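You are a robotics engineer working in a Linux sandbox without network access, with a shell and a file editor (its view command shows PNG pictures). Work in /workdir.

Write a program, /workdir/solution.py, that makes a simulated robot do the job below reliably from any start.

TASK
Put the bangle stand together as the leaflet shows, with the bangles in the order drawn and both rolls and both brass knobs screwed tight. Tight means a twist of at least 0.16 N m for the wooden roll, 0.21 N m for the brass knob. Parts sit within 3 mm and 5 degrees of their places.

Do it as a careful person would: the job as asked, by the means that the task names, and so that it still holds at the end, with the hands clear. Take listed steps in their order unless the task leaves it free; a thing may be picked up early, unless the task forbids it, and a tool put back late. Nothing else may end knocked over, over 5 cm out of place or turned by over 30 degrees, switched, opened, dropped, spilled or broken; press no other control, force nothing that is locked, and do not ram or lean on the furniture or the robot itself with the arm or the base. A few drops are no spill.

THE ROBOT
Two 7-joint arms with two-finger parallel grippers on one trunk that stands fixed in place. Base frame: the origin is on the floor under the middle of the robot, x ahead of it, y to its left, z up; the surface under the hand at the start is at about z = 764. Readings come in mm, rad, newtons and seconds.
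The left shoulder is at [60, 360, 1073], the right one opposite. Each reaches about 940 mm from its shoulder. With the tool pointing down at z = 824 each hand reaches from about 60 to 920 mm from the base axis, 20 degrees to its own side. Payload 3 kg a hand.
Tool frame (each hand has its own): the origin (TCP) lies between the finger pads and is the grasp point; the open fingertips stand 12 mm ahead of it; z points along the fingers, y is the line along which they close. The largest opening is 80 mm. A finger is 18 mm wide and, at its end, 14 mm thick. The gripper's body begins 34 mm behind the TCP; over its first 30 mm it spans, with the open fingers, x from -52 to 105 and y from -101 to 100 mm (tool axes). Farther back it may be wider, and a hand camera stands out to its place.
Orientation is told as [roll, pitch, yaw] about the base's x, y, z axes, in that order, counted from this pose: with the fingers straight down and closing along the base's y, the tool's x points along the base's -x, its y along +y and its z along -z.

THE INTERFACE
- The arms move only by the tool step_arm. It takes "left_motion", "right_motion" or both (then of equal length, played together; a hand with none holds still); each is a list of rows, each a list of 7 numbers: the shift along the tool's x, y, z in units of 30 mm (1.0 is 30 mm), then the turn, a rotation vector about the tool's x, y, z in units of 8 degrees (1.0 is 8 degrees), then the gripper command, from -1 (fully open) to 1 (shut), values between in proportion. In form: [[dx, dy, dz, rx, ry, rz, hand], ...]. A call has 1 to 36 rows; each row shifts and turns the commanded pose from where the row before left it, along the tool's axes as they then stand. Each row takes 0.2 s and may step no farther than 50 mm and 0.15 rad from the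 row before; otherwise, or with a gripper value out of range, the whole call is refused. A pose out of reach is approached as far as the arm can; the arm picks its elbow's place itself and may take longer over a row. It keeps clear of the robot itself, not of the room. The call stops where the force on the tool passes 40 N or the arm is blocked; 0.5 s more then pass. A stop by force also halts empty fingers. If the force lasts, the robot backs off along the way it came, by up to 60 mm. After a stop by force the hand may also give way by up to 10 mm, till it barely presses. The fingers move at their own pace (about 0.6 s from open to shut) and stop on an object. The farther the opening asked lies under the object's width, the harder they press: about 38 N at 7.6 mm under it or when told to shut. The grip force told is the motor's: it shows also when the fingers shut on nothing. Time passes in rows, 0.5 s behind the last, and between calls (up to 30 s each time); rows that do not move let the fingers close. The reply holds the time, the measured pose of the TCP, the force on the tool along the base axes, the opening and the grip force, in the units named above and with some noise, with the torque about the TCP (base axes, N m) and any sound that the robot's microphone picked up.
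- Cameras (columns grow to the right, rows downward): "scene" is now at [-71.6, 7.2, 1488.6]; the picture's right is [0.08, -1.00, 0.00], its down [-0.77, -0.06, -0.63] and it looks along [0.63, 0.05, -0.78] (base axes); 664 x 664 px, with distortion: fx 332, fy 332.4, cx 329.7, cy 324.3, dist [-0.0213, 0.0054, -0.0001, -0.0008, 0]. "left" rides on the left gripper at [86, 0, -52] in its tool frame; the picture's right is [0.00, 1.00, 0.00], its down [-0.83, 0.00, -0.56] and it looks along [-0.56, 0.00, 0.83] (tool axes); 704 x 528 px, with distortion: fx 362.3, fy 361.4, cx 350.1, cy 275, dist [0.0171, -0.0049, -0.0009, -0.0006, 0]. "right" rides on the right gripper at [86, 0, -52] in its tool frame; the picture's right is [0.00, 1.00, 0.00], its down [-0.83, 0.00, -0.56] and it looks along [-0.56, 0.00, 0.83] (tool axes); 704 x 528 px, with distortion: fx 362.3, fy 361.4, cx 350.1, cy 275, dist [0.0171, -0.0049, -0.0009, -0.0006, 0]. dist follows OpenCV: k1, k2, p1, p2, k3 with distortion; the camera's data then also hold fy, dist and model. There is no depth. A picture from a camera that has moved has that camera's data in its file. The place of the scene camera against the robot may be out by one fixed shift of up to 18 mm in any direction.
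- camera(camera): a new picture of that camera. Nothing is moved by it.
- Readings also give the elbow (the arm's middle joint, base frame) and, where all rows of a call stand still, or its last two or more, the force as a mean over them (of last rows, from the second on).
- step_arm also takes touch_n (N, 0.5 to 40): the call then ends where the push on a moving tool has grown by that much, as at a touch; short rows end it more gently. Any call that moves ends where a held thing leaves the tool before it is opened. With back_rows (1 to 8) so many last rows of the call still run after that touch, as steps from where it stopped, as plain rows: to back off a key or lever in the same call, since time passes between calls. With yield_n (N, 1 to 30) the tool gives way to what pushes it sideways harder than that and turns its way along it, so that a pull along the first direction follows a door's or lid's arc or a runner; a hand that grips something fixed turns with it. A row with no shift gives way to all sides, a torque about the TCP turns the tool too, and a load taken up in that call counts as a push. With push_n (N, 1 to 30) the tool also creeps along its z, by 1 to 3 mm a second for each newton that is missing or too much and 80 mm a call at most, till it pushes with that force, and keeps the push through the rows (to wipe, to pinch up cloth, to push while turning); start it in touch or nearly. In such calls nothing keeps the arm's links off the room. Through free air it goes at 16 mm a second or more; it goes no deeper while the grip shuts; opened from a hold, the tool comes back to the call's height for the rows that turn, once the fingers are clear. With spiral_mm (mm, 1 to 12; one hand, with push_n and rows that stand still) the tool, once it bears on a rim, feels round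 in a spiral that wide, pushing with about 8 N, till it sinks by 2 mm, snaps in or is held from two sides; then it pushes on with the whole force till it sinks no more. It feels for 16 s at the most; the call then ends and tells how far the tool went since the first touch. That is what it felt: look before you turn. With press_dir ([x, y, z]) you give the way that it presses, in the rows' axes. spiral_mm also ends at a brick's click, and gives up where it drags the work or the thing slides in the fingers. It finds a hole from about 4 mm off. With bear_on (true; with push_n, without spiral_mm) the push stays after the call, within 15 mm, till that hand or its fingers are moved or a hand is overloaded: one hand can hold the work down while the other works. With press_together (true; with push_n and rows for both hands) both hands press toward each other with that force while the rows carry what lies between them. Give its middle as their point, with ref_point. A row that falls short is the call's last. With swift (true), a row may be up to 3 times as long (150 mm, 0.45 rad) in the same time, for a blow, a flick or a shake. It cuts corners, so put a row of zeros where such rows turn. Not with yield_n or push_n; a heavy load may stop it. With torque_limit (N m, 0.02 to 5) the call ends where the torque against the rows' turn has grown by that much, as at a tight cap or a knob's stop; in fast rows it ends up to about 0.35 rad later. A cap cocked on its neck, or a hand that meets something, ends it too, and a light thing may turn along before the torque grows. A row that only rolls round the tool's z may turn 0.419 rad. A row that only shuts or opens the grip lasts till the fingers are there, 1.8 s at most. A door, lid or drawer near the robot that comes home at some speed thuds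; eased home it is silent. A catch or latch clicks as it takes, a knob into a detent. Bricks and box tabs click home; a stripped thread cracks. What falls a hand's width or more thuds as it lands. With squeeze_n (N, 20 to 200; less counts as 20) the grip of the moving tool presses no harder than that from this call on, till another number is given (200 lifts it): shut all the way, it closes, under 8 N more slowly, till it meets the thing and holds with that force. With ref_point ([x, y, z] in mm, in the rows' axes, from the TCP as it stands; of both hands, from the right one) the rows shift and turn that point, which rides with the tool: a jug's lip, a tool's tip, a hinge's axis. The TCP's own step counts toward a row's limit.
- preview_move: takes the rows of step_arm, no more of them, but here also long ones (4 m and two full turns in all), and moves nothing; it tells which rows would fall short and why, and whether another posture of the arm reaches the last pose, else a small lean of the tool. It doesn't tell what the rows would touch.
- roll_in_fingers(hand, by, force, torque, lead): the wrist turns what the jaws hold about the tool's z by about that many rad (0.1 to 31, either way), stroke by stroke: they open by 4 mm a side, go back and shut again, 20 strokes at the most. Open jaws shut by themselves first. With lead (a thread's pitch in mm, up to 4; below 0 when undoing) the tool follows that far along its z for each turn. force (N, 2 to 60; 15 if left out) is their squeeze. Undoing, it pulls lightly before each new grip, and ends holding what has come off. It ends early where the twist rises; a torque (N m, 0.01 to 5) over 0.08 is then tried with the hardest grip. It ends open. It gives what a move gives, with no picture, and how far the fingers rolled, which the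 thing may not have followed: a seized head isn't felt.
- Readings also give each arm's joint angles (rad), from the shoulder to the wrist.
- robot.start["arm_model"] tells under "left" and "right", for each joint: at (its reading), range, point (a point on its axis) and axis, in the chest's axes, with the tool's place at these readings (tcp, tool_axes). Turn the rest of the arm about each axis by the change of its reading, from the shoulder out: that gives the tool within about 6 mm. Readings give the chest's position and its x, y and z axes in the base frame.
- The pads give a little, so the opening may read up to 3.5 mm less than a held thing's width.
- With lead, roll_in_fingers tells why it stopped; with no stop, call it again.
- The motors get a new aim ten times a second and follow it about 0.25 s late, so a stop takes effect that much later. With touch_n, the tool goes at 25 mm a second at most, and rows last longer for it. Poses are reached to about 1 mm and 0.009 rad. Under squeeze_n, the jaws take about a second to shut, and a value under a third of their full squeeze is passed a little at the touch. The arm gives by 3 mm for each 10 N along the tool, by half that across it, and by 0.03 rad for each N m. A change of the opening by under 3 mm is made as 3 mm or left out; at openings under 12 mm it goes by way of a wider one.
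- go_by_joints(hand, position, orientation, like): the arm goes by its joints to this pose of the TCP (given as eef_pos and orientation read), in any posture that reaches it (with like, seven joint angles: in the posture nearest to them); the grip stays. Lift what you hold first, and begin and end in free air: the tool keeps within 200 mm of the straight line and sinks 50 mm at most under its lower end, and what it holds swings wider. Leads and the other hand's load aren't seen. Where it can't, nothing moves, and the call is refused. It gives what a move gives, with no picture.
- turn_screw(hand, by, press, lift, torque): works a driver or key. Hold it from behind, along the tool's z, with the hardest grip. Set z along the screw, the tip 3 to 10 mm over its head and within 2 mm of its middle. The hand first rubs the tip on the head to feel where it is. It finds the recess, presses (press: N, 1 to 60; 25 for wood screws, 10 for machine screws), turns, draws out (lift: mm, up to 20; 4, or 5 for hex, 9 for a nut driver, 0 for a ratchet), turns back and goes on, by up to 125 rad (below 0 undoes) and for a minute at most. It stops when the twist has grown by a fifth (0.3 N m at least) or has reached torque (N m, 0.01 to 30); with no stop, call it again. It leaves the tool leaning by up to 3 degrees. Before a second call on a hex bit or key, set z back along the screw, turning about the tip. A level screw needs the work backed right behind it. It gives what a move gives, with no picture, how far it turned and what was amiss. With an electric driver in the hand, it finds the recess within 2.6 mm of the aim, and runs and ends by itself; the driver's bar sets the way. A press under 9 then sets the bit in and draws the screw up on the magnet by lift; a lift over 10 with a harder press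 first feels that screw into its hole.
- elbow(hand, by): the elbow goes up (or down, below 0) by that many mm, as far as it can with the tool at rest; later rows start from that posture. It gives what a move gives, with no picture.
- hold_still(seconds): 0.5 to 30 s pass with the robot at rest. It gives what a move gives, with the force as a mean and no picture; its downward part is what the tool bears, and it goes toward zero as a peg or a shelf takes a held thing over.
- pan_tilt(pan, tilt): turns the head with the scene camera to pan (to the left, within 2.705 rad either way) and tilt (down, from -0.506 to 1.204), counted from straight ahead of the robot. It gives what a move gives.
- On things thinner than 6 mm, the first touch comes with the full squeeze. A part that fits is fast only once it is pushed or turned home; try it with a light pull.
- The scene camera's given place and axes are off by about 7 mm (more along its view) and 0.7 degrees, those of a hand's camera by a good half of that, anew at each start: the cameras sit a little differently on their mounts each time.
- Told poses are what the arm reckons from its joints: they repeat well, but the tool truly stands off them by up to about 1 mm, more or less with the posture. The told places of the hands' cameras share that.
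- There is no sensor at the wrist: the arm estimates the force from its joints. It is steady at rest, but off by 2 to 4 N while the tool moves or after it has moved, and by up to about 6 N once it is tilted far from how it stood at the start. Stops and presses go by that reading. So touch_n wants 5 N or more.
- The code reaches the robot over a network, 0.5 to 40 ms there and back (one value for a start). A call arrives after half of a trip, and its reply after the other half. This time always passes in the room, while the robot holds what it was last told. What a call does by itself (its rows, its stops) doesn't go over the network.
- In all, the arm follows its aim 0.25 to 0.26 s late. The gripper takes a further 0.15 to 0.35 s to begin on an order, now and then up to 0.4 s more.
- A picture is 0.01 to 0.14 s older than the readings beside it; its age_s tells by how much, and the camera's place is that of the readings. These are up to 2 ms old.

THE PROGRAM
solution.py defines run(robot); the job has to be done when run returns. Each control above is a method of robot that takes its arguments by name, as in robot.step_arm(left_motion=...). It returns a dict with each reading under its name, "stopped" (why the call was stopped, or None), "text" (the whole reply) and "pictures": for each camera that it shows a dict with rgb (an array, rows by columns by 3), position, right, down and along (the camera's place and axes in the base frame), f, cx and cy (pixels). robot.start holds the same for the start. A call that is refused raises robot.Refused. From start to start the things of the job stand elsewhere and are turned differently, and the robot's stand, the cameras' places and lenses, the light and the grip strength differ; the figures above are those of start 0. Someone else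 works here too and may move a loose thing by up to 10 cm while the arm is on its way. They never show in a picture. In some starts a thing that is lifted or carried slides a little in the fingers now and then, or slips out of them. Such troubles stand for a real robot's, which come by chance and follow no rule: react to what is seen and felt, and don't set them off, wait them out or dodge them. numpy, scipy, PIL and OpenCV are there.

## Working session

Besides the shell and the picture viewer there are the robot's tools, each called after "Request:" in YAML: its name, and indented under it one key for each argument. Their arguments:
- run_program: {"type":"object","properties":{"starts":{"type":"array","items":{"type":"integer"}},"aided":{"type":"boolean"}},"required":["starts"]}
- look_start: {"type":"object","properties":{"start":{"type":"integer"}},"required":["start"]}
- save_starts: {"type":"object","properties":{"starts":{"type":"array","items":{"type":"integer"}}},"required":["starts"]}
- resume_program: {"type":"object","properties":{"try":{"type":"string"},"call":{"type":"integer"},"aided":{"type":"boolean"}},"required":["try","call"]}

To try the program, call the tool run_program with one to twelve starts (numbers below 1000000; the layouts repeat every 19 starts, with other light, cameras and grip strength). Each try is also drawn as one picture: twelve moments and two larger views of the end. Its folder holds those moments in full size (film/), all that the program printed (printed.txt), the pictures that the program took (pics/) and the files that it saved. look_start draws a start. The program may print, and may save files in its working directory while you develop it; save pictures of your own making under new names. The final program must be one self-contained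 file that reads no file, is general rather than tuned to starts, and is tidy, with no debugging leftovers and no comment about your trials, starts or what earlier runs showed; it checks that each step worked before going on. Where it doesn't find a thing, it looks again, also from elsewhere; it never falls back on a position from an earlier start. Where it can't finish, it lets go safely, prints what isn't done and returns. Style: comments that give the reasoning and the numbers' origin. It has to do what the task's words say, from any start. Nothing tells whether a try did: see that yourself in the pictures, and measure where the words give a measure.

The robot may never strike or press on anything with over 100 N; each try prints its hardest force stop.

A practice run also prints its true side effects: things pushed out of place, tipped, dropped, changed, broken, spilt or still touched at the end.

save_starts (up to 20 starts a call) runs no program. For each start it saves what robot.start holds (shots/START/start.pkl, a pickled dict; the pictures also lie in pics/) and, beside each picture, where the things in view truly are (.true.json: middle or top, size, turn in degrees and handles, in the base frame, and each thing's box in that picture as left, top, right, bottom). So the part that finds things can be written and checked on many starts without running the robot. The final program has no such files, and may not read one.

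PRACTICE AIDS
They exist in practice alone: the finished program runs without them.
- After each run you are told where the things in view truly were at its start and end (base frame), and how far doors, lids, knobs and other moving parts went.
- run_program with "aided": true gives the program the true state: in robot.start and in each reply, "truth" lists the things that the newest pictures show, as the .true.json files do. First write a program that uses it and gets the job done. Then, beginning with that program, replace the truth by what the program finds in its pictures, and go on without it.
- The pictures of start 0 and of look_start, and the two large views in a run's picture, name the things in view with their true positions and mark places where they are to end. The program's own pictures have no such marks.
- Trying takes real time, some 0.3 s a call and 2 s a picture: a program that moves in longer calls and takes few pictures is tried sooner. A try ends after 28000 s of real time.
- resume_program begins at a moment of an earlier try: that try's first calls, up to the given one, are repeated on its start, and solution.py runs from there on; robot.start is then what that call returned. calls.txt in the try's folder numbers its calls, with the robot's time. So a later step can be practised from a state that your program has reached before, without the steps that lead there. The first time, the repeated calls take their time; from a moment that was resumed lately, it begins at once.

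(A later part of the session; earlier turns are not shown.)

```bash
cd /workdir/dev; cat a_geo.py b_shapes.py c_fit.py
```

```text
"""Puts the bangle stand together: rolls, bangles, top bar, knobs.

Lengths are in mm, angles in rad unless a name says degrees. A pose is a 4 x 4 matrix.
"""
import collections
import functools
import heapq
import itertools

import cv2
import numpy as np
from scipy.ndimage import maximum_filter
from scipy.spatial import ConvexHull, cKDTree
from scipy.spatial.transform import Rotation

X, Y, Z = np.eye(3)
DEG = np.pi / 180


# ---------------------------------------------------------------- geometry

def pose(position=(0, 0, 0), turn=(0, 0, 0)):
    """The pose with this position and this rotation (a matrix or a rotation vector)."""
    result = np.eye(4)
    turn = np.asarray(turn, float)
    result[:3, :3] = turn if turn.ndim == 2 else cv2.Rodrigues(turn)[0]
    result[:3, 3] = position
    return result


def inverse(frame):
    return pose(-frame[:3, 3] @ frame[:3, :3], frame[:3, :3].T)


def apply(frame, points):
    return np.asarray(points, float) @ frame[:3, :3].T + frame[:3, 3]


def shifted(frame, by):
    return pose(frame[:3, 3] + by, frame[:3, :3])


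def raised(frame, by):
    return shifted(frame, by * Z)


def spun(frame, angle, about=None):
    """The pose turned about the vertical through a point (its own origin if none is given)."""
    about = frame[:3, 3] if about is None else about
    return pose(about, angle * Z) @ shifted(frame, -about)


def unit(vector):
    return vector / (np.linalg.norm(vector) + 1e-12)


def rotation_vector(frame):
    return Rotation.from_matrix(frame[:3, :3]).as_rotvec()


def heading(vector):
    return np.arctan2(vector[1], vector[0])


def wrapped(angle):
    return (angle + np.pi) % (2 * np.pi) - np.pi


def lean(frame):
    """The angle between a part's own z and the vertical."""
    return np.arccos(np.clip(frame[2, 2], -1, 1))


def apart(a, b):
    """The level distance between two poses."""
    return np.linalg.norm(a[:2, 3] - b[:2, 3])


def circle(radius, z, x=0, y=0, sides=48):
    angle = np.linspace(0, 2 * np.pi, sides + 1)
    return np.c_[x + radius * np.cos(angle), y + radius * np.sin(angle), np.full(sides + 1, z)]


def turned(profile, x=0, y=0, sides=48):
    """The corners of a solid of revolution with the profile [(radius, z), ...]."""
    return np.vstack([circle(radius, z, x, y, sides) for radius, z in profile])


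def outline(half_x, half_y, z, radius=0):
    """A closed rectangle, its corners rounded by the radius."""
    ring = circle(radius, z, sides=24)
    corners = [ring[6 * i:6 * i + (7 if radius else 1)] + [sx * (half_x - radius), sy * (half_y - radius), 0]
               for i, (sx, sy) in enumerate([(1, 1), (-1, 1), (-1, -1), (1, -1)])]
    return np.vstack(corners + [corners[0][:1]])


def box(xs, ys, zs):
    return np.array(list(itertools.product(xs, ys, zs)), float)


def along(lines, spacing):
    """Evenly spaced points on polylines, and the lines' directions there."""
    starts = np.vstack([line[:-1] for line in lines])
    steps = np.vstack([np.diff(line, axis=0) for line in lines])
    lengths = np.linalg.norm(steps, axis=1) + 1e-9
    ends = np.cumsum(lengths)
    marks = np.arange(spacing / 2, ends[-1], spacing)
    index = np.searchsorted(ends, marks)
    directions = steps[index] / lengths[index, None]
    return starts[index] + directions * (marks - ends[index] + lengths[index])[:, None], directions


class Shape:
    """A thing as convex solids, whose silhouettes are edges in a picture, and further sharp lines.

    A ring has a bore (radius, height of its upper rim), through which one can look.
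    """

    def __init__(self, solids, lines=(), bore=None):
        self.solids, self.lines, self.bore = solids, list(lines), bore
        self.faces = [np.unique(ConvexHull(solid).equations.round(5), axis=0) for solid in solids]
        self.corners = np.vstack(self.solids + self.lines)
        self.low, self.high = self.corners.min(0), self.corners.max(0)
        self.middle = (self.low + self.high) / 2

    def skin(self):
        """Points about 3 mm apart all over the surface."""
        random, points = np.random.default_rng(0), [self.corners]
        for solid in self.solids:
            for triangle in solid[ConvexHull(solid).simplices]:
                area = np.linalg.norm(np.cross(*(triangle[1:] - triangle[0]))) / 2
                points.append(random.dirichlet([0.7] * 3, int(area / 3) + 1) @ triangle)
        points = np.vstack(points)
        return points[np.unique((points / 3).round(), axis=0, return_index=True)[1]]

    def core(self):
        """Points well inside the material, at which a picture shows the thing's colour."""
        if self.bore:
            return circle(self.bore[0] + 1.4, 0.7 * self.bore[1], sides=32)
        body = self.solids[0]
        return body.mean(0) + 0.6 * (self.skin[::len(self.skin) // 60] - body.mean(0))

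    def edges(self, eye, spacing):
        """Points on the edges that an eye sees, and the edges' directions (all in the thing's frame)."""
        lines = list(self.lines)
        for solid in self.solids:
            rays = solid - eye
            ahead = (rays / np.linalg.norm(rays, axis=1, keepdims=True)).mean(0)
            flat = rays @ np.linalg.svd(ahead[None])[2][1:].T / np.maximum(rays @ ahead, 1)[:, None]
            rim = cv2.convexHull(np.float32(100 * flat), returnPoints=False)[:, 0]
            lines.append(solid[np.r_[rim, rim[0]]])
        points, directions = along(lines, spacing)
        shown = ~self.hides(points, eye, -0.25)
        return points[shown], directions[shown]

    def hides(self, points, eye, margin):
        """Which sight lines pass through the solids grown by the margin (all in the thing's frame)."""
        hidden = np.zeros(len(points), bool)
        for faces in self.faces:
            outside = points @ faces[:, :3].T + faces[:, 3] - margin
            rate = (eye - points) @ faces[:, :3].T + 1e-9
            crossing = -outside / rate
            enter = np.where(rate < 0, crossing, 0).max(1).clip(0)
            hidden |= enter < np.where(rate > 0, crossing, 1).min(1)
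        if self.bore:
            radius, top = self.bore
            at_rim = points + (eye - points) * ((top - points[:, 2]) / (eye[2] - points[:, 2]))[:, None]
            hidden &= np.maximum(np.hypot(*points.T[:2]), np.hypot(*at_rim.T[:2])) > radius + 0.05
        return hidden


# ---------------------------------------------------------------- the kit and the hand
# All sizes were measured in close pictures. A part's frame lies in the middle of its underside,
# z up as it sits in the finished stand, y along the base or the bar.

TABLE_Z = 764
BOARD_HALF, BOARD_HEIGHT = (170, 380), 9
BASE_HEIGHT, BASE_STUD, STUD_Y, STUD_RADIUS = 20, 12, 58, 4
ROLL_RADIUS, ROLL_BODY, ROLL_LENGTH = 21, 66, 89
BANGLE_RADIUS, BANGLE_HEIGHT = 30, 14
BAR_HALF, BAR_HEIGHT = (16, 82), 12
KNOB_RADIUS, KNOB_BAND, KNOB_HEIGHT = 14, 11.3, 21
LEAFLET_SLANT = pose(Z, 27 * DEG * Y)


def stud(z0, z1, y=0):
    return turned([(3.8, z0), (3.8, z1 - 1), (2.8, z1)], y=y, sides=16)


SHAPES = {
    'board': Shape([np.vstack([outline(*BOARD_HALF, z) for z in (0, BOARD_HEIGHT)])]),
    'base': Shape([np.vstack([outline(52 - cut, 110 - cut, z, 26 - cut)
                              for cut, z in [(1, 0), (0, 1), (0, BASE_HEIGHT - 2.7), (2.7, BASE_HEIGHT)]])]
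                  + [stud(BASE_HEIGHT, BASE_HEIGHT + BASE_STUD, y) for y in (STUD_Y, -STUD_Y)]),
    'roll': Shape([turned([(ROLL_RADIUS, 0), (ROLL_RADIUS, ROLL_BODY - 4), (17, ROLL_BODY)]),
                   stud(ROLL_BODY, ROLL_LENGTH)],
                  [circle(ROLL_RADIUS, z) for z in (0, 14, ROLL_BODY - 4)] + [circle(17, ROLL_BODY), circle(5, 0)]),
    'bangle': Shape([turned([(28.4, 0), (29.3, 0.9), (29.3, BANGLE_HEIGHT - 0.9), (28.4, BANGLE_HEIGHT)])],
                    [circle(26.6, z) for z in (0.4, BANGLE_HEIGHT - 0.4)], bore=(26.6, BANGLE_HEIGHT - 0.4)),
    'bar': Shape([np.vstack([outline(*BAR_HALF, z) for z in (0, BAR_HEIGHT)])],
                 [outline(*BAR_HALF, BAR_HEIGHT)] + [circle(4.7, BAR_HEIGHT, y=y) for y in (STUD_Y, -STUD_Y)]),
    'knob': Shape([turned([(KNOB_RADIUS, 0)] + [(KNOB_RADIUS * np.cos(a), KNOB_BAND + 10 * np.sin(a))
                                                 for a in np.linspace(0, 1.5, 9)], sides=32)],
                  [circle(KNOB_RADIUS, KNOB_BAND)]),
    # The leaflet (A3) leans back by 27 degrees; its lines are the frames of its lower pictures.
    'leaflet': Shape([apply(LEAFLET_SLANT, box((0, 2), (-210, 210), (3, 297)))],
                     [apply(LEAFLET_SLANT, line) for line in
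                      [[(0, y, 10), (0, y, 187)] for y in (-200, -67, 67, 200)]
                      + [[(0, -200, z), (0, 200, z)] for z in (10, 99, 187)]]),
}
SHAPES['rolls'] = Shape(*[[piece + (0, y, BASE_HEIGHT) for piece in pieces for y in (STUD_Y, -STUD_Y)]
                          for pieces in (SHAPES['roll'].solids, SHAPES['roll'].lines)])


def mirrored(pieces, gap):
    """Both fingers' pieces, given for one finger with y counted from the face of its pad."""
    return [(piece + gap / 2 * Y) * [1, side, 1] for piece in pieces for side in (1, -1)]


FINGER = [box((-9, 9), (0, 14), (-8, 12)),
          np.vstack([box((-9, 9), (6, 16), (-8,)), box((-11, 11), (10, 27), (-37,))])]

# The fingers' sharp edges as the hand's camera sees them, from which its true place is found.
FINGER_EDGES = [np.array(line, float) for line in (
    [(9, 0, 10.3), (9, 14.45, 10.3), (9, 14.45, -5)], [(9, 9.35, 10.3), (9, 9.35, -5)],
    [(9, 8.2, -5), (-8, 8.2, -5), (-8, 1, -5)], [(9, 16.45, -6), (9, 26.7, -21)])]
CAMERA_MOUNT = pose([86.4, 0, -52.4], -34.25 * DEG * Y) @ pose(turn=90 * DEG * Z)


@functools.lru_cache
def hand_boxes(gap):
    """The corners of boxes round the fingers and, with 3 mm to spare, the body, cable box, camera and wrist."""
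    fingers = [box((-9, 9), (0, 14.5), (-8, 12)), box((-10, 10), (2, 21), (-15, -8)), box((-11, 11), (6, 27), (-34, -15))]
    return np.array(mirrored(fingers, gap) + [
        box((-24, 24), (-104, 104), (-108, -31)), box((-55, -21), (-28, 28), (-108, -44)),
        box((21, 111), (-27, 27), (-93, -51)), box((-53, 53), (-53, 53), (-270, -108))])


# ---------------------------------------------------------------- fitting shapes to pictures

# A map of all of the table that the arms reach.
CELL = 2
MAP_CORNER = np.array([140, -720])
MAP_POINTS = np.dstack([*np.mgrid[MAP_CORNER[0]:1200:CELL, MAP_CORNER[1]:720:CELL],
                        np.full((530, 720), TABLE_Z)]).astype(np.float32)


class View:
    """A picture with its camera (x right, y down, z along the view) and the hand that it shows."""

    # Changes of hue count double: shadows and wood grain are mostly changes of brightness.
    OPPONENT = np.float32([[1 / 3, 1 / 3, 1 / 3], [1.5, -1.5, 0], [0, 1.5, -1.5]])

    def __init__(self, hand, picture, camera, tool, gap):
        self.hand, self.lens = hand, picture
        self.camera, self.tool, self.gap = camera, tool, gap
        self.rgb = cv2.GaussianBlur(np.float32(picture['rgb']), (0, 0), 0.7)
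        self.tone = cv2.transform(np.log(self.rgb + 12), self.OPPONENT)
        self.fingers = Shape(mirrored(FINGER, gap))

    def project(self, points):
        seen = (points - self.camera[:3, 3]) @ self.camera[:3, :3]
        depth = np.maximum(seen[..., 2], 1)
        x, y = np.clip(seen[..., 0] / depth, -3, 3), np.clip(seen[..., 1] / depth, -3, 3)
        k1, k2, p1, p2, _ = self.lens['dist']
        r2 = np.minimum(x * x + y * y, 2.5)
        radial = 1 + k1 * r2 + k2 * r2 * r2
        u = x * radial + 2 * p1 * x * y + p2 * (r2 + 2 * x * x)
        v = y * radial + 2 * p2 * x * y + p1 * (r2 + 2 * y * y)
        return np.stack([self.lens['cx'] + self.lens['f'] * u, self.lens['cy'] + self.lens['fy'] * v], -1)

    def inside(self, pixels, border=4):
        return ((pixels > border) & (pixels < np.array(self.rgb.shape[1::-1]) - 1 - border)).all(-1)

    def open_to(self, points, others):
        """Which points are in the picture and behind neither the fingers nor the others."""
        clear = self.inside(self.project(points))
        for shape, frame, margin in others:
            back = inverse(frame)
            clear &= ~shape.hides(apply(back, points), apply(back, self.camera[:3, 3]), margin)
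        return clear

    def from_above(self, image):
        """The image laid on the table's map, and where on the map it shows the table."""
        pixels = self.project(MAP_POINTS)
        shown = np.ones(self.rgb.shape[:2], np.float32)
        for solid in self.fingers.solids:
            cv2.fillConvexPoly(shown, cv2.convexHull(np.int32(self.project(apply(self.tool, solid)))), 0)
        shown = cv2.erode(shown, np.ones((13, 13)))
        ahead = (MAP_POINTS - self.camera[:3, 3]) @ self.camera[:3, 2] > 0
        # Blur first, as a cell of the map covers several pixels of a close picture.
        blur = 0.4 * CELL * self.lens['f'] / (self.camera[2, 3] - TABLE_Z)
        return (sample(cv2.GaussianBlur(image, (0, 0), blur), pixels),
                ahead & self.inside(pixels) & (sample(shown, pixels) > 0.5))

    def grain(self):
        """For each cell of the map: cosine and sine of twice an edge's direction, and 1 if it is seen."""
        tone, shown = self.from_above(self.tone)
        dx, dy = np.gradient(tone, axis=(0, 1))
        energy = (dx * dx + dy * dy).sum(2) + 0.04 ** 2
        field = np.dstack([(dy * dy - dx * dx).sum(2) / energy, -2 * (dx * dy).sum(2) / energy, np.ones_like(energy)])
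        field[[0, -1]] = field[:, [0, -1]] = 0
        return np.float32(cv2.GaussianBlur(field * shown[..., None], (0, 0), 1.0))


def sample(image, pixels):
    return cv2.remap(image, np.float32(pixels), None, cv2.INTER_LINEAR, borderMode=cv2.BORDER_REPLICATE)


def edges_seen(shape, frame, view, others):
    """Points about 5 pixels apart on the edges that the view should show, and their directions."""
    eye = apply(inverse(frame), view.camera[:3, 3])
    points, directions = shape.edges(eye, 5 * np.linalg.norm(eye - shape.middle) / view.lens['f'])
    points, directions = apply(frame, points), directions @ frame[:3, :3].T
    shown = view.open_to(points, others)
    return points[shown], directions[shown]


def edge_evidence(points, directions, view, pivot, reach):
    """Searches the picture across each edge point, up to the reach (pixels) to either side.

    Gives the offsets and strengths (0 to 1) of the steps found there, and how far each point
    goes across its edge for a small shift and turn of the thing about the pivot.
    """
    pixels = view.project(points)
    flow = view.project(points[:, None] + 0.01 * np.eye(3)) - pixels[:, None]
    tangent = np.einsum('nk,nkj->nj', directions, flow)
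    tangent /= np.linalg.norm(tangent, axis=1, keepdims=True) + 1e-12
    normal = tangent[:, ::-1] * [1, -1]
    by_shift = np.einsum('nkj,nj->nk', flow, normal) / 0.01
    slope = np.c_[by_shift, np.cross(points - pivot, by_shift)]

    offsets = np.arange(-reach - 2, reach + 3.)
    line = pixels[:, None] + offsets[:, None] * normal[:, None]
    tones = [sample(view.tone, line + side * tangent[:, None]) for side in (-2, -1, 0, 1, 2)]
    profile = np.mean(tones, 0)
    step = np.linalg.norm(profile[:, 2:] - profile[:, :-2], axis=2) / 2
    lengthwise = np.linalg.norm(tones[0] + tones[1] - tones[3] - tones[4], axis=2)[:, 2:-2] / 6
    before, here, after = step[:, :-2], step[:, 1:-1], step[:, 2:]
    peak = (here > before) & (here >= after)
    # A step of 3 % a pixel is twice the pictures' grain; an edge that runs aslant is another edge.
    strength = peak * here ** 2 / (here ** 2 + 0.03 ** 2 + 6 * lengthwise ** 2)
    between = np.where(peak, (before - after) / (2 * (before - 2 * here + after) - 1e-9), 0)
    best = np.argsort(-strength, axis=1)[:, :max(4, reach)]
    return np.take_along_axis(offsets[2:-2] + between, best, 1), np.take_along_axis(strength, best, 1), slope


def best_change(offsets, strengths, slope, home, blur, tries):
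    """The change of the pose that lays most edge points on steps of the picture.

    The slope is per unit of the expected error, and home is the change back to the expected pose.
    """
    def agreement(changes, width):
        miss = offsets - (changes @ slope.T)[..., None]
        return strengths * np.exp(-0.5 * (miss / width) ** 2)

    def merit(changes, width):
        return agreement(changes, width).max(2).mean(1) - 0.008 * ((changes - home) ** 2).sum(1)

    changes = np.zeros((1, 6))
    if tries:
        drawn = np.vstack([changes, home + np.random.default_rng(0).normal(size=(tries, 6))])
        changes = drawn[np.argsort(-merit(np.float32(drawn), blur))[:12]]
    for width in np.geomspace(blur, 0.8, 10):
        weights = agreement(changes, width)
        weights /= weights.sum(2, keepdims=True) + 0.15
        # Neighbouring points err alike, so about eight of them count as one measurement.
        normal = np.einsum('cn,ni,nj->cij', weights.sum(2), slope, slope) / (8 * width ** 2) + np.eye(6)
        pull = (weights * offsets).sum(2) @ slope / (8 * width ** 2) + home
        changes = np.linalg.solve(normal, pull[..., None])[..., 0]
    best = changes[np.argmax(merit(changes, 1.0))]
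    return best, agreement(best[None], 1.0).max(2)[0]


def fit(shape, guess, views, error, axes=None, others=(), fingers=True):
    """Fits a shape's pose to the views. Gives the pose and the share of its edges that were found.

    The error is that expected of the guess: three shifts and three turns (degrees) along the axes.
    """
    axes = np.eye(3) if axes is None else axes[:3, :3]
    scale = np.kron(np.eye(2), axes) * (np.array(error) * [1, 1, 1, DEG, DEG, DEG])
    frame, total, score = guess, np.zeros(6), 0
    pivot = apply(guess, shape.middle)
    for tries in (1500, 300, 0):
        reach = 4
        seen = [(view, *edges_seen(shape, frame, view, [*others, *[(view.fingers, view.tool, 1.5)] * fingers]))
                for view in views]
        seen = [each for each in seen if len(each[1]) > 8]
        if sum(len(points) for _, points, _ in seen) < 20:
            return frame, 0
        middle = apply(frame, shape.middle)
        if tries:
            spread = max(np.linalg.norm(edge_evidence(p[::4], d[::4], view, middle, 1)[2] @ scale, axis=1).mean()
                         for view, p, d in seen)
            reach = int(np.clip(2.5 * spread * (1 if tries > 1000 else 0.3), 5, 45))
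        found = [edge_evidence(points, directions, view, middle, reach) for view, points, directions in seen]
        offsets, strengths, slope = [np.float32(np.vstack(each)) for each in zip(*found)]
        thin = slice(None, None, 1 + len(slope) // 150 if tries else 1)
        change, agreed = best_change(offsets[thin], strengths[thin], (slope @ scale)[thin], -total,
                                     max(1.2, reach / 8), tries)
        total = total + change
        step = scale @ total
        frame = pose(pivot + step[:3], step[3:]) @ pose(-pivot) @ guess
        score = agreed.mean()
    return frame, score


def likely_poses(shape, stances, views, low, high, count):
    """Slides the shape over the table between two corners, in each stance, and gives the best places."""
    step, tile = 4, 40
    xs, ys = np.arange(low[0], high[0], step), np.arange(low[1], high[1], step)
    sums = np.zeros((len(stances), len(xs), len(ys), 2), np.float32)
    for view, i, j in itertools.product(views, range(0, len(xs), tile), range(0, len(ys), tile)):
        # Within one tile the camera sees nearly the same edges of the shape.
        eye, x, y = view.camera[:3, 3], xs[i:i + tile], ys[j:j + tile]
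        centre = np.array([x.mean(), y.mean(), TABLE_Z + BOARD_HEIGHT / 2])
        if not view.inside(view.project(centre), -150):
            continue
        for total, stance in zip(sums, stances):
            frame = shifted(stance, centre)
            points, directions = shape.edges(apply(inverse(frame), eye), np.ptp(shape.corners, axis=0).max() / 10)
            rays, directions = apply(frame, points) - eye, directions @ frame[:3, :3].T
            rays, directions = rays[rays[:, 2] < -30], directions[rays[:, 2] < -30]
            angle = 2 * heading((directions - rays * directions[:, 2:] / rays[:, 2:]).T)
            stretch = (TABLE_Z - eye[2]) / rays[:, 2:]
            rows, columns = [np.int32((eye[k] + (rays[:, k, None] + line - centre[k]) * stretch - MAP_CORNER[k]) / CELL
                                      + 0.5).clip(0, MAP_POINTS.shape[k] - 1) for k, line in enumerate((x, y))]
            met = view.grain.reshape(-1, 3).take(rows[:, :, None] * MAP_POINTS.shape[1] + columns[:, None], axis=0)
            weights = np.zeros((len(rays), 3, 2), np.float32)
            weights[:, 0, 0], weights[:, 1, 0], weights[:, 2, 1] = np.cos(angle), np.sin(angle), 1
            total[i:i + tile, j:j + tile] += np.tensordot(met, weights, ([0, 3], [0, 1])) / max(len(rays), 1)
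    scores = sums[..., 0] / (sums[..., 1] + 0.5)
    peaks = np.argwhere((scores > 0.05) & (scores == maximum_filter(scores, (3, 7, 7))))
    peaks = peaks[np.argsort(-scores[tuple(peaks.T)])[:count]]
    return [shifted(stances[k], (xs[i], ys[j], 0)) for k, i, j in peaks]


def true_mount(view):
    """The camera's pose on the hand, from where it sees the fingers. Gives it with the fit's score."""
    shape = Shape([], mirrored(FINGER_EDGES, view.gap))
    # The camera may sit up to 7 mm and 0.6 degrees off its drawing.
    frame, _ = max((fit(shape, view.tool @ pose(offset), [view], (2, 2, 2, 0.3, 0.3, 0.3), view.tool, fingers=False)
                    for offset in box(*[(-4, 0, 4)] * 3)), key=lambda result: result[1])
    frame, score = fit(shape, pose(frame[:3, 3], view.tool[:3, :3]), [view], (3, 3, 3, 0.3, 0.3, 0.3), view.tool,
                       fingers=False)
    return inverse(frame) @ view.camera, score
```

```bash
cd /workdir/dev; cat d_see.py e_arm.py
```

```text
# ---------------------------------------------------------------- what is on the table

def yaws(start, stop, step, stance=np.eye(4)):
    return [pose(turn=angle * DEG * Z) @ stance for angle in np.arange(start, stop, step)]


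def on_its_side(radius, middle):
    return pose(radius * Z, 90 * DEG * Y) @ pose(-middle * Z)


# For each kind: the ways it can rest, and how many places the search proposes.
STANCES = {
    'board': (yaws(-12, 12, 1), 4),
    'leaflet': (yaws(-20, 21, 2), 40),
    'base': (yaws(-90, 90, 6), 12),
    'bar': (yaws(-90, 90, 6), 30),
    'bangle': ([np.eye(4)], 16),
    'knob': ([np.eye(4)], 16),
    'roll': ([np.eye(4)] + yaws(0, 360, 10, on_its_side(ROLL_RADIUS, ROLL_BODY / 2)), 200),
}
KIT = {'bar': 1, 'bangle': 6, 'knob': 2, 'roll': 2}

# Hues (see View.tone) less that of the kit's board, which cancels light and colour cast, and their spreads.
HUES = {
    'base': ((0.02, -0.28), (0.35, 0.2)), 'bar': ((0.06, -0.26), (0.4, 0.22)),
    'roll': ((-0.08, -0.04), (0.15, 0.2)), 'knob': ((0.06, 0.92), (0.25, 0.45)),
    'red bangle': ((1.2, -0.2), (0.7, 0.4)), 'blue bangle': ((-0.65, -1.2), (0.45, 0.55)),
    'yellow bangle': ((0.03, 1.5), (0.35, 1.0)), 'white bangle': ((-0.23, -0.33), (0.2, 0.2)),
    'green bangle': ((-1.0, 0.15), (0.6, 0.6)), 'purple bangle': ((0.4, -1.4), (0.4, 0.6)),
}
# True things show 0.45 to 0.85 of their edges, chance likenesses of the right hue less than 0.35.
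SEEN = 0.38


class Part:
    def __init__(self, kind, frame):
        self.kind, self.name, self.frame, self.shape = kind, kind, frame, SHAPES[kind]

    @property
    def middle(self):
        return apply(self.frame, self.shape.solids[0].mean(0))

    @property
    def cloud(self):
        return apply(self.frame, self.shape.skin)

    @property
    def occluder(self):
        return self.shape, self.frame, 1.0

    def covers(self, points, margin=0):
        """Which points lie over or under the box round the thing."""
        local = apply(inverse(self.frame), points)
        return (np.abs(local - self.shape.middle) < (self.shape.high - self.shape.low) / 2 + margin)[..., :2].all(-1)

    def overlaps(self, others):
        return any(np.linalg.norm(self.cloud[:, :2] - other.middle[:2], axis=1).min() < 6
                   or np.linalg.norm(self.middle[:2] - other.middle[:2]) < 20 for other in others)


class Room:
    """What is known of the table: the board, the leaflet, the stand so far, loose parts and clutter."""

    def __init__(self):
        self.board = self.leaflet = self.base = None
        self.built, self.loose = [], []
        self.clutter = np.zeros((0, 3))
        self.board_hue = {}

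    def things(self, without=None):
        return [part for part in (self.leaflet, self.base, *self.built, *self.loose) if part and part is not without]

    def ground(self, points, margin=0):
        """The height of the table, the board or the base under each point."""
        heights = np.full(np.shape(points)[:-1], float(TABLE_Z))
        for part, thickness in ((self.board, BOARD_HEIGHT), (self.base, BASE_HEIGHT)):
            if part:
                heights += thickness * part.covers(points, margin)
        return heights

    def move_stand(self, frame):
        change = frame @ inverse(self.base.frame)
        for part in (self.base, *self.built):
            part.frame = change @ part.frame

    def occluders(self, part):
        return [other.occluder for other in self.things(part)
                if other is self.leaflet or np.linalg.norm(other.middle - part.middle) < 170]

    def name_by_hue(self, part, views):
        """Names the part after the hue that it shows most, and gives that hue's share."""
        core = apply(part.frame, part.shape.core)
        leaflet = [self.leaflet.occluder] if self.leaflet else []
        pixels = [view.project(core[view.open_to(core, [(view.fingers, view.tool, 2), *leaflet])]) for view in views]
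        hues = [sample(view.tone, shown[None])[0, :, 1:] - self.board_hue[view.hand]
                for view, shown in zip(views, pixels) if len(shown)]
        if not hues:
            return 0
        shares = {name: (np.linalg.norm((np.vstack(hues) - hue) / spread, axis=1) < 1).mean()
                  for name, (hue, spread) in HUES.items() if name.endswith(part.kind)}
        # Every bangle is white where it gleams, so any colour outweighs white.
        part.name = max(shares, key=lambda name: shares[name] * (0.25 if 'white' in name else 1))
        return shares[part.name] * (2 if part.kind == 'bangle' else 1)

    def rested(self, part):
        """The part's pose when it lies level on what is under its middle."""
        axis, middle = part.frame[:3, 2], part.middle
        level = np.sign(axis[2]) * Z if abs(axis[2]) > 0.7 else unit(axis * [1, 1, 0])
        frame = pose(middle, np.arccos(min(axis @ level, 1)) * unit(np.cross(axis, level))) @ shifted(part.frame, -middle)
        return raised(frame, self.ground(middle) - apply(frame, part.shape.corners)[:, 2].min())

    def refine(self, part, views, shift, turn):
        """Fits a loose part as lying level or, if that is clearly better, as propped on something."""
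        others = self.occluders(part)
        frame, score = fit(part.shape, self.rested(part), views, (shift, shift, 0.7, 0.3, 0.3, turn), others=others)
        if part.kind in KIT and score > 0.25:
            doubt = 0.04 if np.ptp(self.ground(apply(frame, part.shape.skin))) else 0.15
            for guess in (raised(frame, 3), part.frame):
                tilted, better = fit(part.shape, guess, views, (shift, shift, 4, 7, 7, turn), others=others)
                if better > score + doubt:
                    frame, score = tilted, better - doubt
        part.frame = frame
        return score

    def search(self, kind, views, low, high):
        """The things of one kind between two corners of the table, the best seen first."""
        stances, count = STANCES[kind]
        plain, found = kind in ('board', 'leaflet'), []
        for guess in likely_poses(SHAPES[kind], stances, views, low, high, count):
            part = Part(kind, raised(guess, TABLE_Z if plain else self.ground(guess[:3, 3])))
            if plain:
                part.frame, score = fit(part.shape, part.frame, views, (7, 7, 0.7, 0.3, 0.3, 1.5))
            elif part.overlaps(self.loose) or self.name_by_hue(part, views) < 0.2:
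                continue
            else:
                score = self.refine(part, views, 4, 6) * (self.name_by_hue(part, views) > 0.35)
            # A few straight edges at the border of a picture prove little.
            shown = np.any([view.inside(view.project(part.cloud[::10])) for view in views], 0).mean()
            found.append((score * min(1, shown / (0.4 if plain else 0.9)), part))
        best = []
        for score, part in sorted(found, key=lambda each: -each[0]):
            part.score = score
            alike = [other for other in best + self.built if other.name == part.name]
            if score > SEEN and not (alike and kind == 'bangle') and not part.overlaps(alike + best + self.loose):
                best.append(part)
        return best

    def take_in(self, views):
        """Finds everything anew in views that cover the table. Tells whether board and base are there."""
        boards = self.search('board', views, (380, -350), (950, 350))
        if not boards:
            return False
        self.board, self.loose = boards[0], []
        for view in views:
            # The views disagree by a millimetre or two; the board's edges bring them together.
            seen, score = fit(self.board.shape, self.board.frame, [view], (2, 2, 1, 0.15, 0.15, 0.2))
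            if score > SEEN:
                view.camera = self.board.frame @ inverse(seen) @ view.camera
        for hand in {view.hand for view in views} - set(self.board_hue):
            tones = [sample(view.tone, pixels[None])[0, view.inside(pixels)] for view in views
                     for pixels in [view.project(self.board.cloud[::50])] if view.hand == hand]
            self.board_hue[hand] = np.median(np.vstack(tones), 0)[1:]
        centre = self.board.middle[:2]
        low, high = np.maximum(centre - (380, 520), MAP_CORNER), centre + (350, 520)
        self.leaflet, *_ = self.search('leaflet', views, centre + (120, -300), centre + (400, 300)) + [self.leaflet]

        known, self.base, self.built = (self.base, self.built), None, []
        bases = self.search('base', views, low, high)
        self.base, self.built = known
        if not bases:
            return False
        # The base looks the same after half a turn; it has not been turned that far.
        self.base = self.base or Part('base', pose())
        self.move_stand(spun(bases[0].frame, np.pi * (bases[0].frame[:3, 1] @ self.base.frame[:3, 1] < 0)))
        for kind, count in KIT.items():
            count -= sum(part.kind == kind for part in self.built)
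            if count:
                self.loose += self.search(kind, views, low, high)[:count]
        self.find_clutter(views)
        return True

    def find_clutter(self, views):
        """Marks the cells of the map where no view shows bare cloth and no known thing is in the way."""
        cells = MAP_POINTS[::3, ::3]
        on_board = self.board.covers(cells, 15)
        rim = self.board.covers(cells, 90) & ~on_board
        bare, seen = on_board.copy(), np.zeros_like(on_board)
        for view in views:
            tone, shown = [layer[::3, ::3] for layer in view.from_above(view.tone)]
            hidden = np.zeros(view.rgb.shape[:2], np.float32)
            for part in self.things():
                cv2.fillConvexPoly(hidden, cv2.convexHull(np.int32(view.project(part.cloud))), 1)
            shown &= view.from_above(hidden)[0][::3, ::3] < 0.01
            if (shown & rim).sum() > 100:
                # Shadows darken the cloth by up to a half but hardly change its hue.
                off = tone - np.median(tone[shown & rim], 0)
                tolerance = 0.17 + 0.15 * np.minimum(off[..., 0], 0)
                bare |= shown & (off[..., 0] > -0.7) & (np.linalg.norm(off[..., 1:], axis=2) < tolerance)
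                seen |= shown
        # Thin lines and spots under 50 mm are the cloth's pattern.
        marked = cv2.morphologyEx(np.uint8(seen & ~bare), cv2.MORPH_OPEN, np.ones((3, 3)))
        _, labels, boxes, _ = cv2.connectedComponentsWithStats(cv2.morphologyEx(marked, cv2.MORPH_CLOSE, np.ones((3, 3))))
        marked = (labels > 0) & (boxes[labels, 2:4].max(2) * 3 * CELL > 50)
        # Tools and cloths stand up to 75 mm high; farther out stand boxes and racks.
        far = ~self.board.covers(cells, 170)
        self.clutter = np.vstack([cells[marked] + height * Z for height in (10, 30, 50, 75)]
                                 + [cells[marked & far][::4] + height * Z for height in range(100, 260, 30)])

    def obstacles(self, without=None):
        return np.float32(np.vstack([self.clutter] + [part.cloud for part in self.things(without)]))


# ---------------------------------------------------------------- the arms

DOWN = pose(turn=np.diag([-1, 1, -1]))


def pointing_down(position, yaw=0, pitch=0):
    """A pose of the tool. At yaw 0 its camera is on the robot's side; pitch raises the camera."""
    return pose(position, yaw * Z) @ pose(turn=pitch * Y) @ DOWN


def ramp(value, start, end):
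    """A cost that is 0 up to the start and 1 at the end."""
    return max(0, (value - start) / (end - start)) ** 2


def mismatch(a, b):
    """The distance and the angle between two poses."""
    step = inverse(a) @ b
    return np.linalg.norm(step[:3, 3]), np.linalg.norm(rotation_vector(step))


class Trouble(Exception):
    """A step did not work as it should."""


class Arm:
    def __init__(self, robot, name):
        self.robot, self.name = robot, name
        self.side = 1 if name == 'left' else -1
        self.shoulder = np.array([60, 360 * self.side, 1073])
        self.rest = pointing_down((330, 480 * self.side, 1080))
        self.read(robot.start)
        # Rows count from the commanded pose, which is not told; the aim keeps track of it.
        self.aim, self.opening = self.tool, 80
        self.mount = None
        # The part in the fingers, and its pose in the tool's frame.
        self.held = self.hold = None

    def read(self, reply):
        turn = Rotation.from_euler('xyz', reply[f'{self.name}_orientation']).as_matrix()
        self.tool = pose(reply[f'{self.name}_eef_pos'], turn) @ DOWN
        self.gap = reply[f'{self.name}_finger_gap']
        self.squeeze = reply[f'{self.name}_gripper_force']
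        self.torque = reply[f'{self.name}_torque'][2]

    def split(self, tool):
        """A pose's swing from straight down, its yaw, and the wrist's roll from the middle of its range."""
        swing = np.arccos(np.clip(-tool[2, 2], -1, 1)) * unit(np.cross(-Z, tool[:3, 2]))
        yaw = heading(pose(turn=-swing)[:3, :3] @ tool[:3, 1]) - np.pi / 2
        outward = unit((tool[:3, 3] - self.shoulder) * [1, 1, 0])
        # The last joint turns 2.86 rad either way from 45 degrees; a swing to the side uses some of that.
        middle = heading(outward) - self.side * 45 * DEG - 1.2 * swing @ outward
        return swing, middle + wrapped(yaw - middle), wrapped(yaw - middle)

    def upright(self, position, roll):
        """The pose straight down with the wrist rolled that far from the middle of its range."""
        return pointing_down(position, roll - self.split(pointing_down(position))[2])

    def strain(self, tool):
        """How awkward a pose is: 0 is easy, about 1 is near a limit. The lengths are the arm model's."""
        upper, fore, offset, hand = 327, 393, 88, 207
        z = tool[:3, 2]
        reach = tool[:3, 3] - hand * z - self.shoulder
        wrist = reach - offset * unit(reach - (reach @ z) * z)
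        length = np.linalg.norm(wrist)
        if not 220 < length < 713:
            return np.inf
        # With the elbow up the forearm slopes down; the wrist bends back from it by 0.57 rad at most.
        slope = (np.arcsin(-wrist[2] / length) + 12 * DEG
                 + np.arccos((length ** 2 + fore ** 2 - upper ** 2) / (2 * length * fore)))
        back = slope - np.arctan2(-z[2], z @ unit(wrist * [1, 1, 0]))
        roll = abs(self.split(tool)[2])
        if back > 0.5 or roll > 2.7:
            return np.inf
        return ramp(length, 640, 713) + ramp(back, -0.25, 0.4) + ramp(roll, 1.0, 2.7)

    def path(self, start, goal, step=40, turn=0.14):
        """Poses along the straight line to the goal, turning the way that the wrist allows."""
        a, b = [np.r_[tool[:3, 3], swing, yaw] for tool in (start, goal) for swing, yaw, _ in [self.split(tool)]]
        angle = np.hypot(np.linalg.norm((b - a)[3:6]), (b - a)[6])
        # Swing and yaw can add up to a little more than their hypotenuse, so the rows keep a reserve.
        if np.linalg.norm(a[3:6]) + np.linalg.norm(b[3:6]) > 0.1:
            angle *= 1.25
        count = int(max(np.linalg.norm((b - a)[:3]) / step, angle / turn)) + 1
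        return [pose(v[:3], v[3:6]) @ pointing_down((0, 0, 0), v[6]) for v in np.linspace(a, b, count + 1)[1:]]

    def rows(self, poses):
        steps = [inverse(a) @ b for a, b in zip([self.aim, *poses], poses)]
        return {f'{self.name}_motion': [
            np.r_[step[:3, 3] / 30, rotation_vector(step) / (8 * DEG), 1 - self.opening / 40].round(6).tolist()
            for step in steps]}

    def reaches(self, corners):
        """Asks the robot whether the arm can go from where it is through these poses."""
        poses = [each for a, b in zip([self.aim, *corners], corners) for each in self.path(a, b, 500, 0.8)]
        try:
            return 'fall short' not in self.robot.preview_move(**self.rows(poses))['text']
        except self.robot.Refused:
            return False

    def play(self, poses, **options):
        """Moves through the poses, one to a row. Gives the reason if the robot stopped early."""
        for first in range(0, len(poses), 36):
            batch = poses[first:first + 36]
            reply = self.robot.step_arm(**self.rows(batch), **options)
            self.read(reply)
            self.aim = self.tool if reply['stopped'] or 'push_n' in options else batch[-1]
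            if self.held and not self.holds(self.held):
                lost, self.held = self.held, None
                raise Trouble(f'the {lost.name} slipped out of the fingers')
            if reply['stopped']:
                return reply['stopped']
        return None

    def go(self, goal):
        """Moves through free air."""
        for _ in range(3):
            stop = self.play(self.path(self.aim, goal, 30 if self.held else 45))
            if stop:
                raise Trouble(f'the {self.name} arm was stopped on its way ({stop})')
            distance, angle = mismatch(self.tool, goal)
            if distance < 2 and angle < 0.015:
                return
            self.aim = self.tool
        if distance > 6 or angle > 0.05:
            raise Trouble(f'the {self.name} arm fell short of a pose')

    def settle(self, goal):
        """Goes to a near pose and adds what is still missing to the aim, as the joints stick by about 1 mm."""
        self.go(goal)
        for _ in range(3):
            distance, angle = mismatch(self.tool, goal)
            if apart(self.tool, goal) < 0.35 and distance < 1 and angle < 0.008:
                return
            self.play(self.path(self.aim, self.aim @ inverse(self.tool) @ goal))

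    def lower(self, by):
        """Goes straight down, slowly, and stops at a touch. Gives the way that was left."""
        goal = raised(self.aim, -by)
        stop = self.play(self.path(self.aim, goal, 4), touch_n=8)
        return self.tool[2, 3] - goal[2, 3] if stop else 0

    def fingers(self, opening):
        self.opening = opening
        self.play([self.aim])

    def holds(self, part):
        return self.squeeze > 4 and -4.5 < self.gap - WIDTH[part.kind] < 3

    def grip(self, part):
        """Closes the fingers; tells whether they have the part. Bangles are held just under their width,
        from where the fingers let go of them without a jerk."""
        self.fingers(WIDTH['bangle'] - 2 if part.kind == 'bangle' else 0)
        if not self.holds(part):
            self.play([self.aim] * 3)
        return self.holds(part)

    def release(self, part):
        self.held = None
        self.fingers(opening_for(part))

    def rolled(self, angle, step):
        """Poses that roll the tool about its own z: clockwise, seen from behind, for an angle above 0."""
        return [self.aim @ pose(turn=each * Z) for each in np.linspace(0, angle, int(abs(angle) / step) + 2)[1:]]

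    def look(self):
        """A picture from the hand's camera, taken when the arm has come to rest."""
        self.play([self.aim])
        picture = self.robot.camera(camera=self.name)['pictures'][self.name]
        if self.mount is None:
            mount, score = true_mount(View(self.name, picture, self.tool @ CAMERA_MOUNT, self.tool, self.gap))
            if score < 0.55:
                raise Trouble(f'the {self.name} camera does not make out its fingers')
            self.mount = mount
        return View(self.name, picture, self.tool @ self.mount, self.tool, self.gap)
```

```bash
cd /workdir/dev; cat f_plan.py z_dev.py
```

```text
# ---------------------------------------------------------------- planning grips and ways

# For each kind: its width between the fingers, and the heights over its underside at which the TCP
# may take it. The first is for fitting it: the fingertips stay 3 mm over the underside of flat
# parts, and the palm 5 mm over the roll's stud.
WIDTH = {'roll': 42, 'bangle': 60, 'bar': 32, 'knob': 28}
GRIP_HEIGHTS = {'roll': (60, 48, 36), 'bangle': (15,), 'bar': (15,), 'knob': (15.5, 7)}
HOVER = 80

Plan = collections.namedtuple('Plan', 'arm part tool stance')


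def opening_for(part):
    return WIDTH[part.kind] + 11


def box_distance(points, boxes):
    """How near the points come to any of these boxes (below 0: how deep one is inside)."""
    low, high = np.float32(boxes.min(1)), np.float32(boxes.max(1))
    points = points[((points > low.min(0) - 25) & (points < high.max(0) + 25)).all(1)]
    if not len(points):
        return 25
    outside = np.maximum(low - points[:, None], points[:, None] - high)
    return min(25, (np.linalg.norm(outside.clip(0), axis=2) + np.minimum(outside.max(2), 0)).min())


def cheapest(options, extra):
    """Gives (cost, option) in the order of cost plus extra cost, reckoning the extra only where needed."""
    waiting = []
    for number, (cost, option) in enumerate(sorted(options, key=lambda each: each[0]) + [(np.inf, None)]):
        while waiting and waiting[0][0] <= cost:
            yield heapq.heappop(waiting)[::2]
        if cost == np.inf:
            return
        total = cost + extra(option)
        if total < np.inf:
            heapq.heappush(waiting, (total, number, option))


class Planner:
    """Finds grips and ways for one part among everything else that is in the room now."""

    def __init__(self, room, part=None):
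        self.room, self.part, self.points = room, part, room.obstacles(part)

    def near(self, frame, radius):
        return self.points[np.linalg.norm(self.points[:, :2] - np.float32(frame[:2, 3]), axis=1) < radius]

    def headroom(self, tool, boxes):
        corners = apply(tool, boxes.reshape(-1, 3))
        return (corners[:, 2] - self.room.ground(corners, 3)).min()

    def crowding(self, tool, frame):
        """The cost of the open hand coming straight down to a pose round the part, which lies at the frame."""
        boxes = hand_boxes(opening_for(self.part))
        others, own = self.near(tool, 300), apply(frame, self.part.shape.skin)
        if self.headroom(tool, boxes) < 2:
            return np.inf
        least = 25
        for rise in (0, 12, 28, 50):
            back = inverse(raised(tool, rise))
            least = min(least, box_distance(apply(back, others), boxes))
            if least < 1 or box_distance(apply(back, own), boxes) < 0.5:
                return np.inf
        return ramp(-least, -15, -3)

    def grips(self, frame):
        """All ways to take the part at this frame: (cost, the tool's pose, whether it is the fitting grip)."""
        kind, axis = self.part.kind, frame[:3, 2]
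        lying = abs(axis[2]) < 0.7
        if kind == 'bar':
            anchors = [(y, spin) for y in (0, -30, 30, -60, 60) for spin in (90, 270)]
        else:
            # The spins are counted so that two of them close the fingers level round a lying part.
            level = heading(np.cross(Z, axis) @ frame[:3, :3]) / DEG if lying else 0
            anchors = [(0, level + spin) for spin in range(0, 360, 15)]
        fingertips = hand_boxes(opening_for(self.part))[:2]
        for (y, spin), pitch in itertools.product(anchors, range(-165, 181, 15)):
            turn = frame @ pointing_down((0, 0, 0), spin * DEG, pitch * DEG)
            tilt, sideways = np.arccos(np.clip(-turn[2, 2], -1, 1)), abs(turn[2, 1])
            if tilt > (62 if kind in ('roll', 'knob') else 35) * DEG or sideways > 0.35:
                continue
            for height in GRIP_HEIGHTS[kind]:
                tool = shifted(turn, frame[:3, :3] @ (0, y, height))
                lift = max(0, 2.5 - self.headroom(tool, fingertips))
                if lift < 5:
                    # The nearer the middle a part is taken, the less it swings in the fingers.
                    off_middle = abs(y) / 100 + lying * abs(height - self.part.shape.middle[2] + 3) / 60
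                    yield (lift / 4 + 3 * sideways + tilt / 2 + off_middle, raised(tool, lift),
                           (y, pitch, height) == (0, 0, GRIP_HEIGHTS[kind][0]) and not lying)

    def picks(self, arms, extra):
        """(cost, (arm, tool)) for the grips that fit, cheapest first; extra(arm, tool, fitting) adds to the cost."""
        options = []
        for cost, tool, fitting in self.grips(self.part.frame):
            for arm in arms:
                total = cost + extra(arm, tool, fitting)
                if total < np.inf:
                    distance, angle = mismatch(arm.tool, raised(tool, HOVER))
                    way = min(distance, 100) / 400 + angle / 12
                    options.append((total + way + max(arm.strain(tool), arm.strain(raised(tool, HOVER))), (arm, tool)))
        return cheapest(options, lambda option: self.crowding(option[1], self.part.frame))

    def spots(self, arms, seat, stance):
        """(cost, frame) for setting the part down in a stance so that it can be taken on to its seat."""
        board, shape = self.room.board, self.part.shape
        tree = cKDTree(self.points[:, :2])
        # The board is known to be bare and level, and so is the strip of table just before it.
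        places = apply(board.frame, box([*range(-135, 140, 15), -215, -235], range(-330, 331, 15), (0,)))
        places[:, 2] = self.room.ground(places)
        free = tree.query(places[:, :2])[0]
        costs = (np.exp(-(free - 45) / 15) + 0.3 * ~board.covers(places)
                 + np.linalg.norm(places - seat[:3, 3], axis=1) / 400)
        chosen = []
        for cost, place in sorted(zip(costs, places), key=lambda each: each[0]):
            if len(chosen) < 14 and all(np.linalg.norm(place - other) > 44 for _, other in chosen):
                chosen.append((cost, place))
        stance = shifted(stance, -apply(stance, shape.middle) * [1, 1, 0])
        stance = raised(stance, -apply(stance, shape.corners)[:, 2].min())
        upright = lean(stance) < 0.7
        # A lying part is taken next at 45 degrees over its top end, an upright one from above.
        height = GRIP_HEIGHTS[self.part.kind][0 if upright else 1] * Z
        spots = []
        for (cost, place), yaw in itertools.product(chosen, range(0, 360, 15)):
            frame = pose(place, yaw * DEG * Z) @ stance
            cloud = apply(frame, shape.skin[::4])
            if tree.query(cloud[:, :2])[0].min() < 10 or np.ptp(self.room.ground(cloud, 4) + self.room.ground(cloud, -4)):
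                continue
            at = apply(frame, height)
            if upright:
                then = min(arm.strain(arm.upright(at, 0)) + arm.strain(arm.upright(seat[:3, 3] + 40 * Z, 0)) for arm in arms)
            else:
                tool = pointing_down(at, heading(frame[:3, 2]), 45 * DEG)
                then = min(arm.strain(tool) for arm in arms) + min(self.crowding(tool, frame), 3)
            spots.append((cost + min(then, 5), frame))
        return spots

    def places(self, arm, hold, spots):
        """(cost, the tool's pose) for setting the held part down at one of the spots, cheapest first."""
        # A round part is the same at any spin, so its frame is spun to have y along the closing line.
        level = 0 if self.part.kind == 'bar' else heading(hold[1, :3]) - np.pi / 2
        backs = [inverse(hold @ pose(turn=(level + half) * Z)) for half in (0, np.pi * (self.part.kind != 'bar'))]
        tools = [(cost, frame @ back) for cost, frame in spots for back in backs[:1 + (lean(frame) > 1)]]
        options = [(cost + max(arm.strain(tool), arm.strain(raised(tool, HOVER))), tool)
                   for cost, tool in tools if tool[2, 2] < -0.4]
        return cheapest(options, lambda tool: self.crowding(tool, tool @ hold))

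    def way(self, arm, start, goal, hold=None):
        """The corners of the lowest way from start to goal that passes 15 mm clear of everything."""
        boxes = hand_boxes(round(arm.opening if hold is None else WIDTH[self.part.kind]))
        bodies = [(np.eye(4), boxes)]
        if hold is not None:
            bodies.append((hold, box(*zip(self.part.shape.low, self.part.shape.high))[None]))

        def clear(tool):
            return all(box_distance(apply(inverse(tool @ offset), self.near(tool, 330)), corners) > 15
                       and self.headroom(tool @ offset, corners) > 15 for offset, corners in bodies)

        if np.less(mismatch(start, goal), (12, 0.15)).all():
            return [goal]
        for height in range(int(min(start[2, 3], goal[2, 3])), 1120, 12):
            corners = [raised(tool, max(0, height - tool[2, 3])) for tool in (start, goal)]
            if all(clear(tool) for tool in arm.path(*corners, 20, 0.2)[:-1]):
                break
        return [corner for corner, tool in zip(corners, (start, goal)) if corner[2, 3] > tool[2, 3] + 1] + [goal]


# ---- development hooks
import os, pickle, re, time, traceback, builtins
LOG=open('log.txt','w'); STATE=dict(truth=[],t=0,n=0,calls=0,t0=time.time())
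def log(*a): builtins.print(f"[{STATE['calls']} {STATE['t']:.0f}]",*a,file=LOG,flush=True)
def print(*a): builtins.print(*a); log('PRINT',*a)
def r1(v,n=1): return np.round(np.array(v,float),n).tolist()
def truth_of(name,near):
    ts=[t for t in STATE['truth'] or [] if t['name'].endswith(name)]
    return min(ts,key=lambda t:np.linalg.norm(np.subtract(t['centre'],near))) if ts else None
def vs(name,shape,frame):
    c=apply(frame,shape.middle); t=truth_of(name,c)
    return f"{name}@{r1(c)} lean{lean(frame)/DEG:.1f}"+(f" err{r1(c-t['centre'])} tilt{t['tilt']} yaw{t['yaw']}" if t else '')
def tool_s(arm,T=None):
    T=arm.tool if T is None else T; sw,yaw,roll=arm.split(T); return f"{arm.name[0]}{r1(T[:3,3])} sw{r1(sw[:2]/DEG,0)} roll{roll:.2f}"
class Spy:
    def __init__(s,r): s.r=r; s.start=r.start; s.Refused=r.Refused
    def __getattr__(s,k):
        def f(**kw):
            t0=time.time(); rep=getattr(s.r,k)(**kw); STATE['calls']+=1
            if rep.get('truth') is not None: STATE['truth']=rep['truth']
            STATE['t']=rep.get('time_s',STATE['t'])
            if k=='preview_move':
                if 'fall short' in rep['text']: log('  preview',rep['text'][:170])
            elif k=='step_arm':
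                h='left' if 'left_motion' in kw else 'right'; o={a:b for a,b in kw.items() if 'motion' not in a}; rows=np.array(kw[h+'_motion'])
                extra=[l[:160] for l in rep['text'].split('\n') if not any(l.startswith(x) for x in ('left_','right_','chest','head','time_s','left joints','right joints','stopped'))]
                log('   .',h[0],len(rows),f"{time.time()-t0:.0f}s",o or '',rep[h+'_eef_pos'],'F',rep[h+'_wrist_force'],'Tz',rep[h+'_torque'][2],'g',rep[h+'_finger_gap'],rep[h+'_gripper_force'],'q',r1(rep[h+'_joint angles']),(rep['stopped'] or '')[:150],extra or '')
            return rep
        return f
def wrap(cls,name,before=None,after=None):
    f=getattr(cls,name)
    def g(*a,**k):
        if before: before(*a,**k)
        r=f(*a,**k)
        if after: after(r,*a,**k)
        return r
    setattr(cls,name,g)
_fit=fit
def fit(shape,guess,views,error,*a,**k):
    r=_fit(shape,guess,views,error,*a,**k)
    if len(views)==1 and not STATE.get('quiet'):
        n=[n for n,s in SHAPES.items() if s is shape]
        if n: log(f"    fit {r[1]:.2f} moved{r1(apply(r[0],shape.middle)-apply(guess,shape.middle))} {mismatch(guess,r[0])[1]/DEG:.1f}deg",vs(n[0],shape,r[0]) if n[0]!='rolls' else 'rolls',f"hd{heading(r[0][:3,1])/DEG-90:.1f}" if n[0] in('base','rolls','bar') else '')
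    return r
def saved(v,arm):
    STATE['n']+=1; log('  look',STATE['n'],tool_s(arm)); j=STATE['job']; r=j.room
    pickle.dump(dict(hand=v.hand,pic=v.lens,camera=v.camera,tool=v.tool,gap=v.gap,truth=STATE['truth'],held=arm.held and (arm.held.kind,arm.hold),hue=r.board_hue,clutter=np.float32(r.clutter),
        board=r.board and r.board.frame,leaflet=r.leaflet and r.leaflet.frame,base=r.base and r.base.frame,built=[(p.kind,p.name,p.frame) for p in r.built],loose=[(p.kind,p.name,p.frame) for p in r.loose]),open(f"v{STATE['n']:03}.pkl",'wb'))
wrap(Arm,'look',after=saved)
def took(ok,room,views):
    STATE['quiet']=False; log('SURVEY',ok,f"real {time.time()-STATE['t0']:.0f}",' | '.join(f"{p.name} {getattr(p,'score',0):.2f} {r1(p.middle,0)} L{lean(p.frame)/DEG:.0f}" for p in room.things()))
wrap(Room,'take_in',before=lambda *a:STATE.update(quiet=True),after=took)
wrap(Job,'do',before=lambda j,s:log('STEP',s.name,s.where,f"real {time.time()-STATE['t0']:.0f}"),after=lambda r,j,s:log('DONE',' | '.join(vs(p.name,p.shape,p.frame) for p in (j.room.base,j.room.built[-1]))))
wrap(Job,'plan_direct',after=lambda r,j,p,s:log(' direct',p.name,r1(p.middle,0),r and tool_s(r.arm,r.tool)))
wrap(Job,'plan_move',after=lambda r,j,p,s,st:log(' move',p.name,r1(p.middle,0),'upright' if st is UPRIGHT else 'lying',r and tool_s(r.arm,r.tool)))
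wrap(Job,'set_down',after=lambda r,j,a,*_:log(' SETDOWN',tool_s(a),vs(j.room.loose[-1].name,j.room.loose[-1].shape,j.room.loose[-1].frame)))
wrap(Job,'see_held',after=lambda r,j,a,v:log('  held',r,'tcp',r1(inverse(a.hold)[:3,3]),f"tilt{180-lean(a.hold)/DEG:.1f}"))
wrap(Job,'come_down',after=lambda r,j,a,*_:log(' CAMEDOWN',f"{r[0]:.1f}",'xy',r1((a.tool-r[1])[:2,3]),vs(a.held.name,a.held.shape,a.tool@a.hold)))
wrap(Job,'see_on_stand',after=lambda r,j,a,s:log(' ONSTAND',s.name,r1(r[:3,3]),f"lean{lean(r)/DEG:.1f} screwed{j.screwed:.2f}"))
def run(robot):
    j=STATE['job']=Job(Spy(robot))
    try: j.run()
    except Exception: log(traceback.format_exc()); raise
    log('END',f"real {time.time()-STATE['t0']:.0f}")
```

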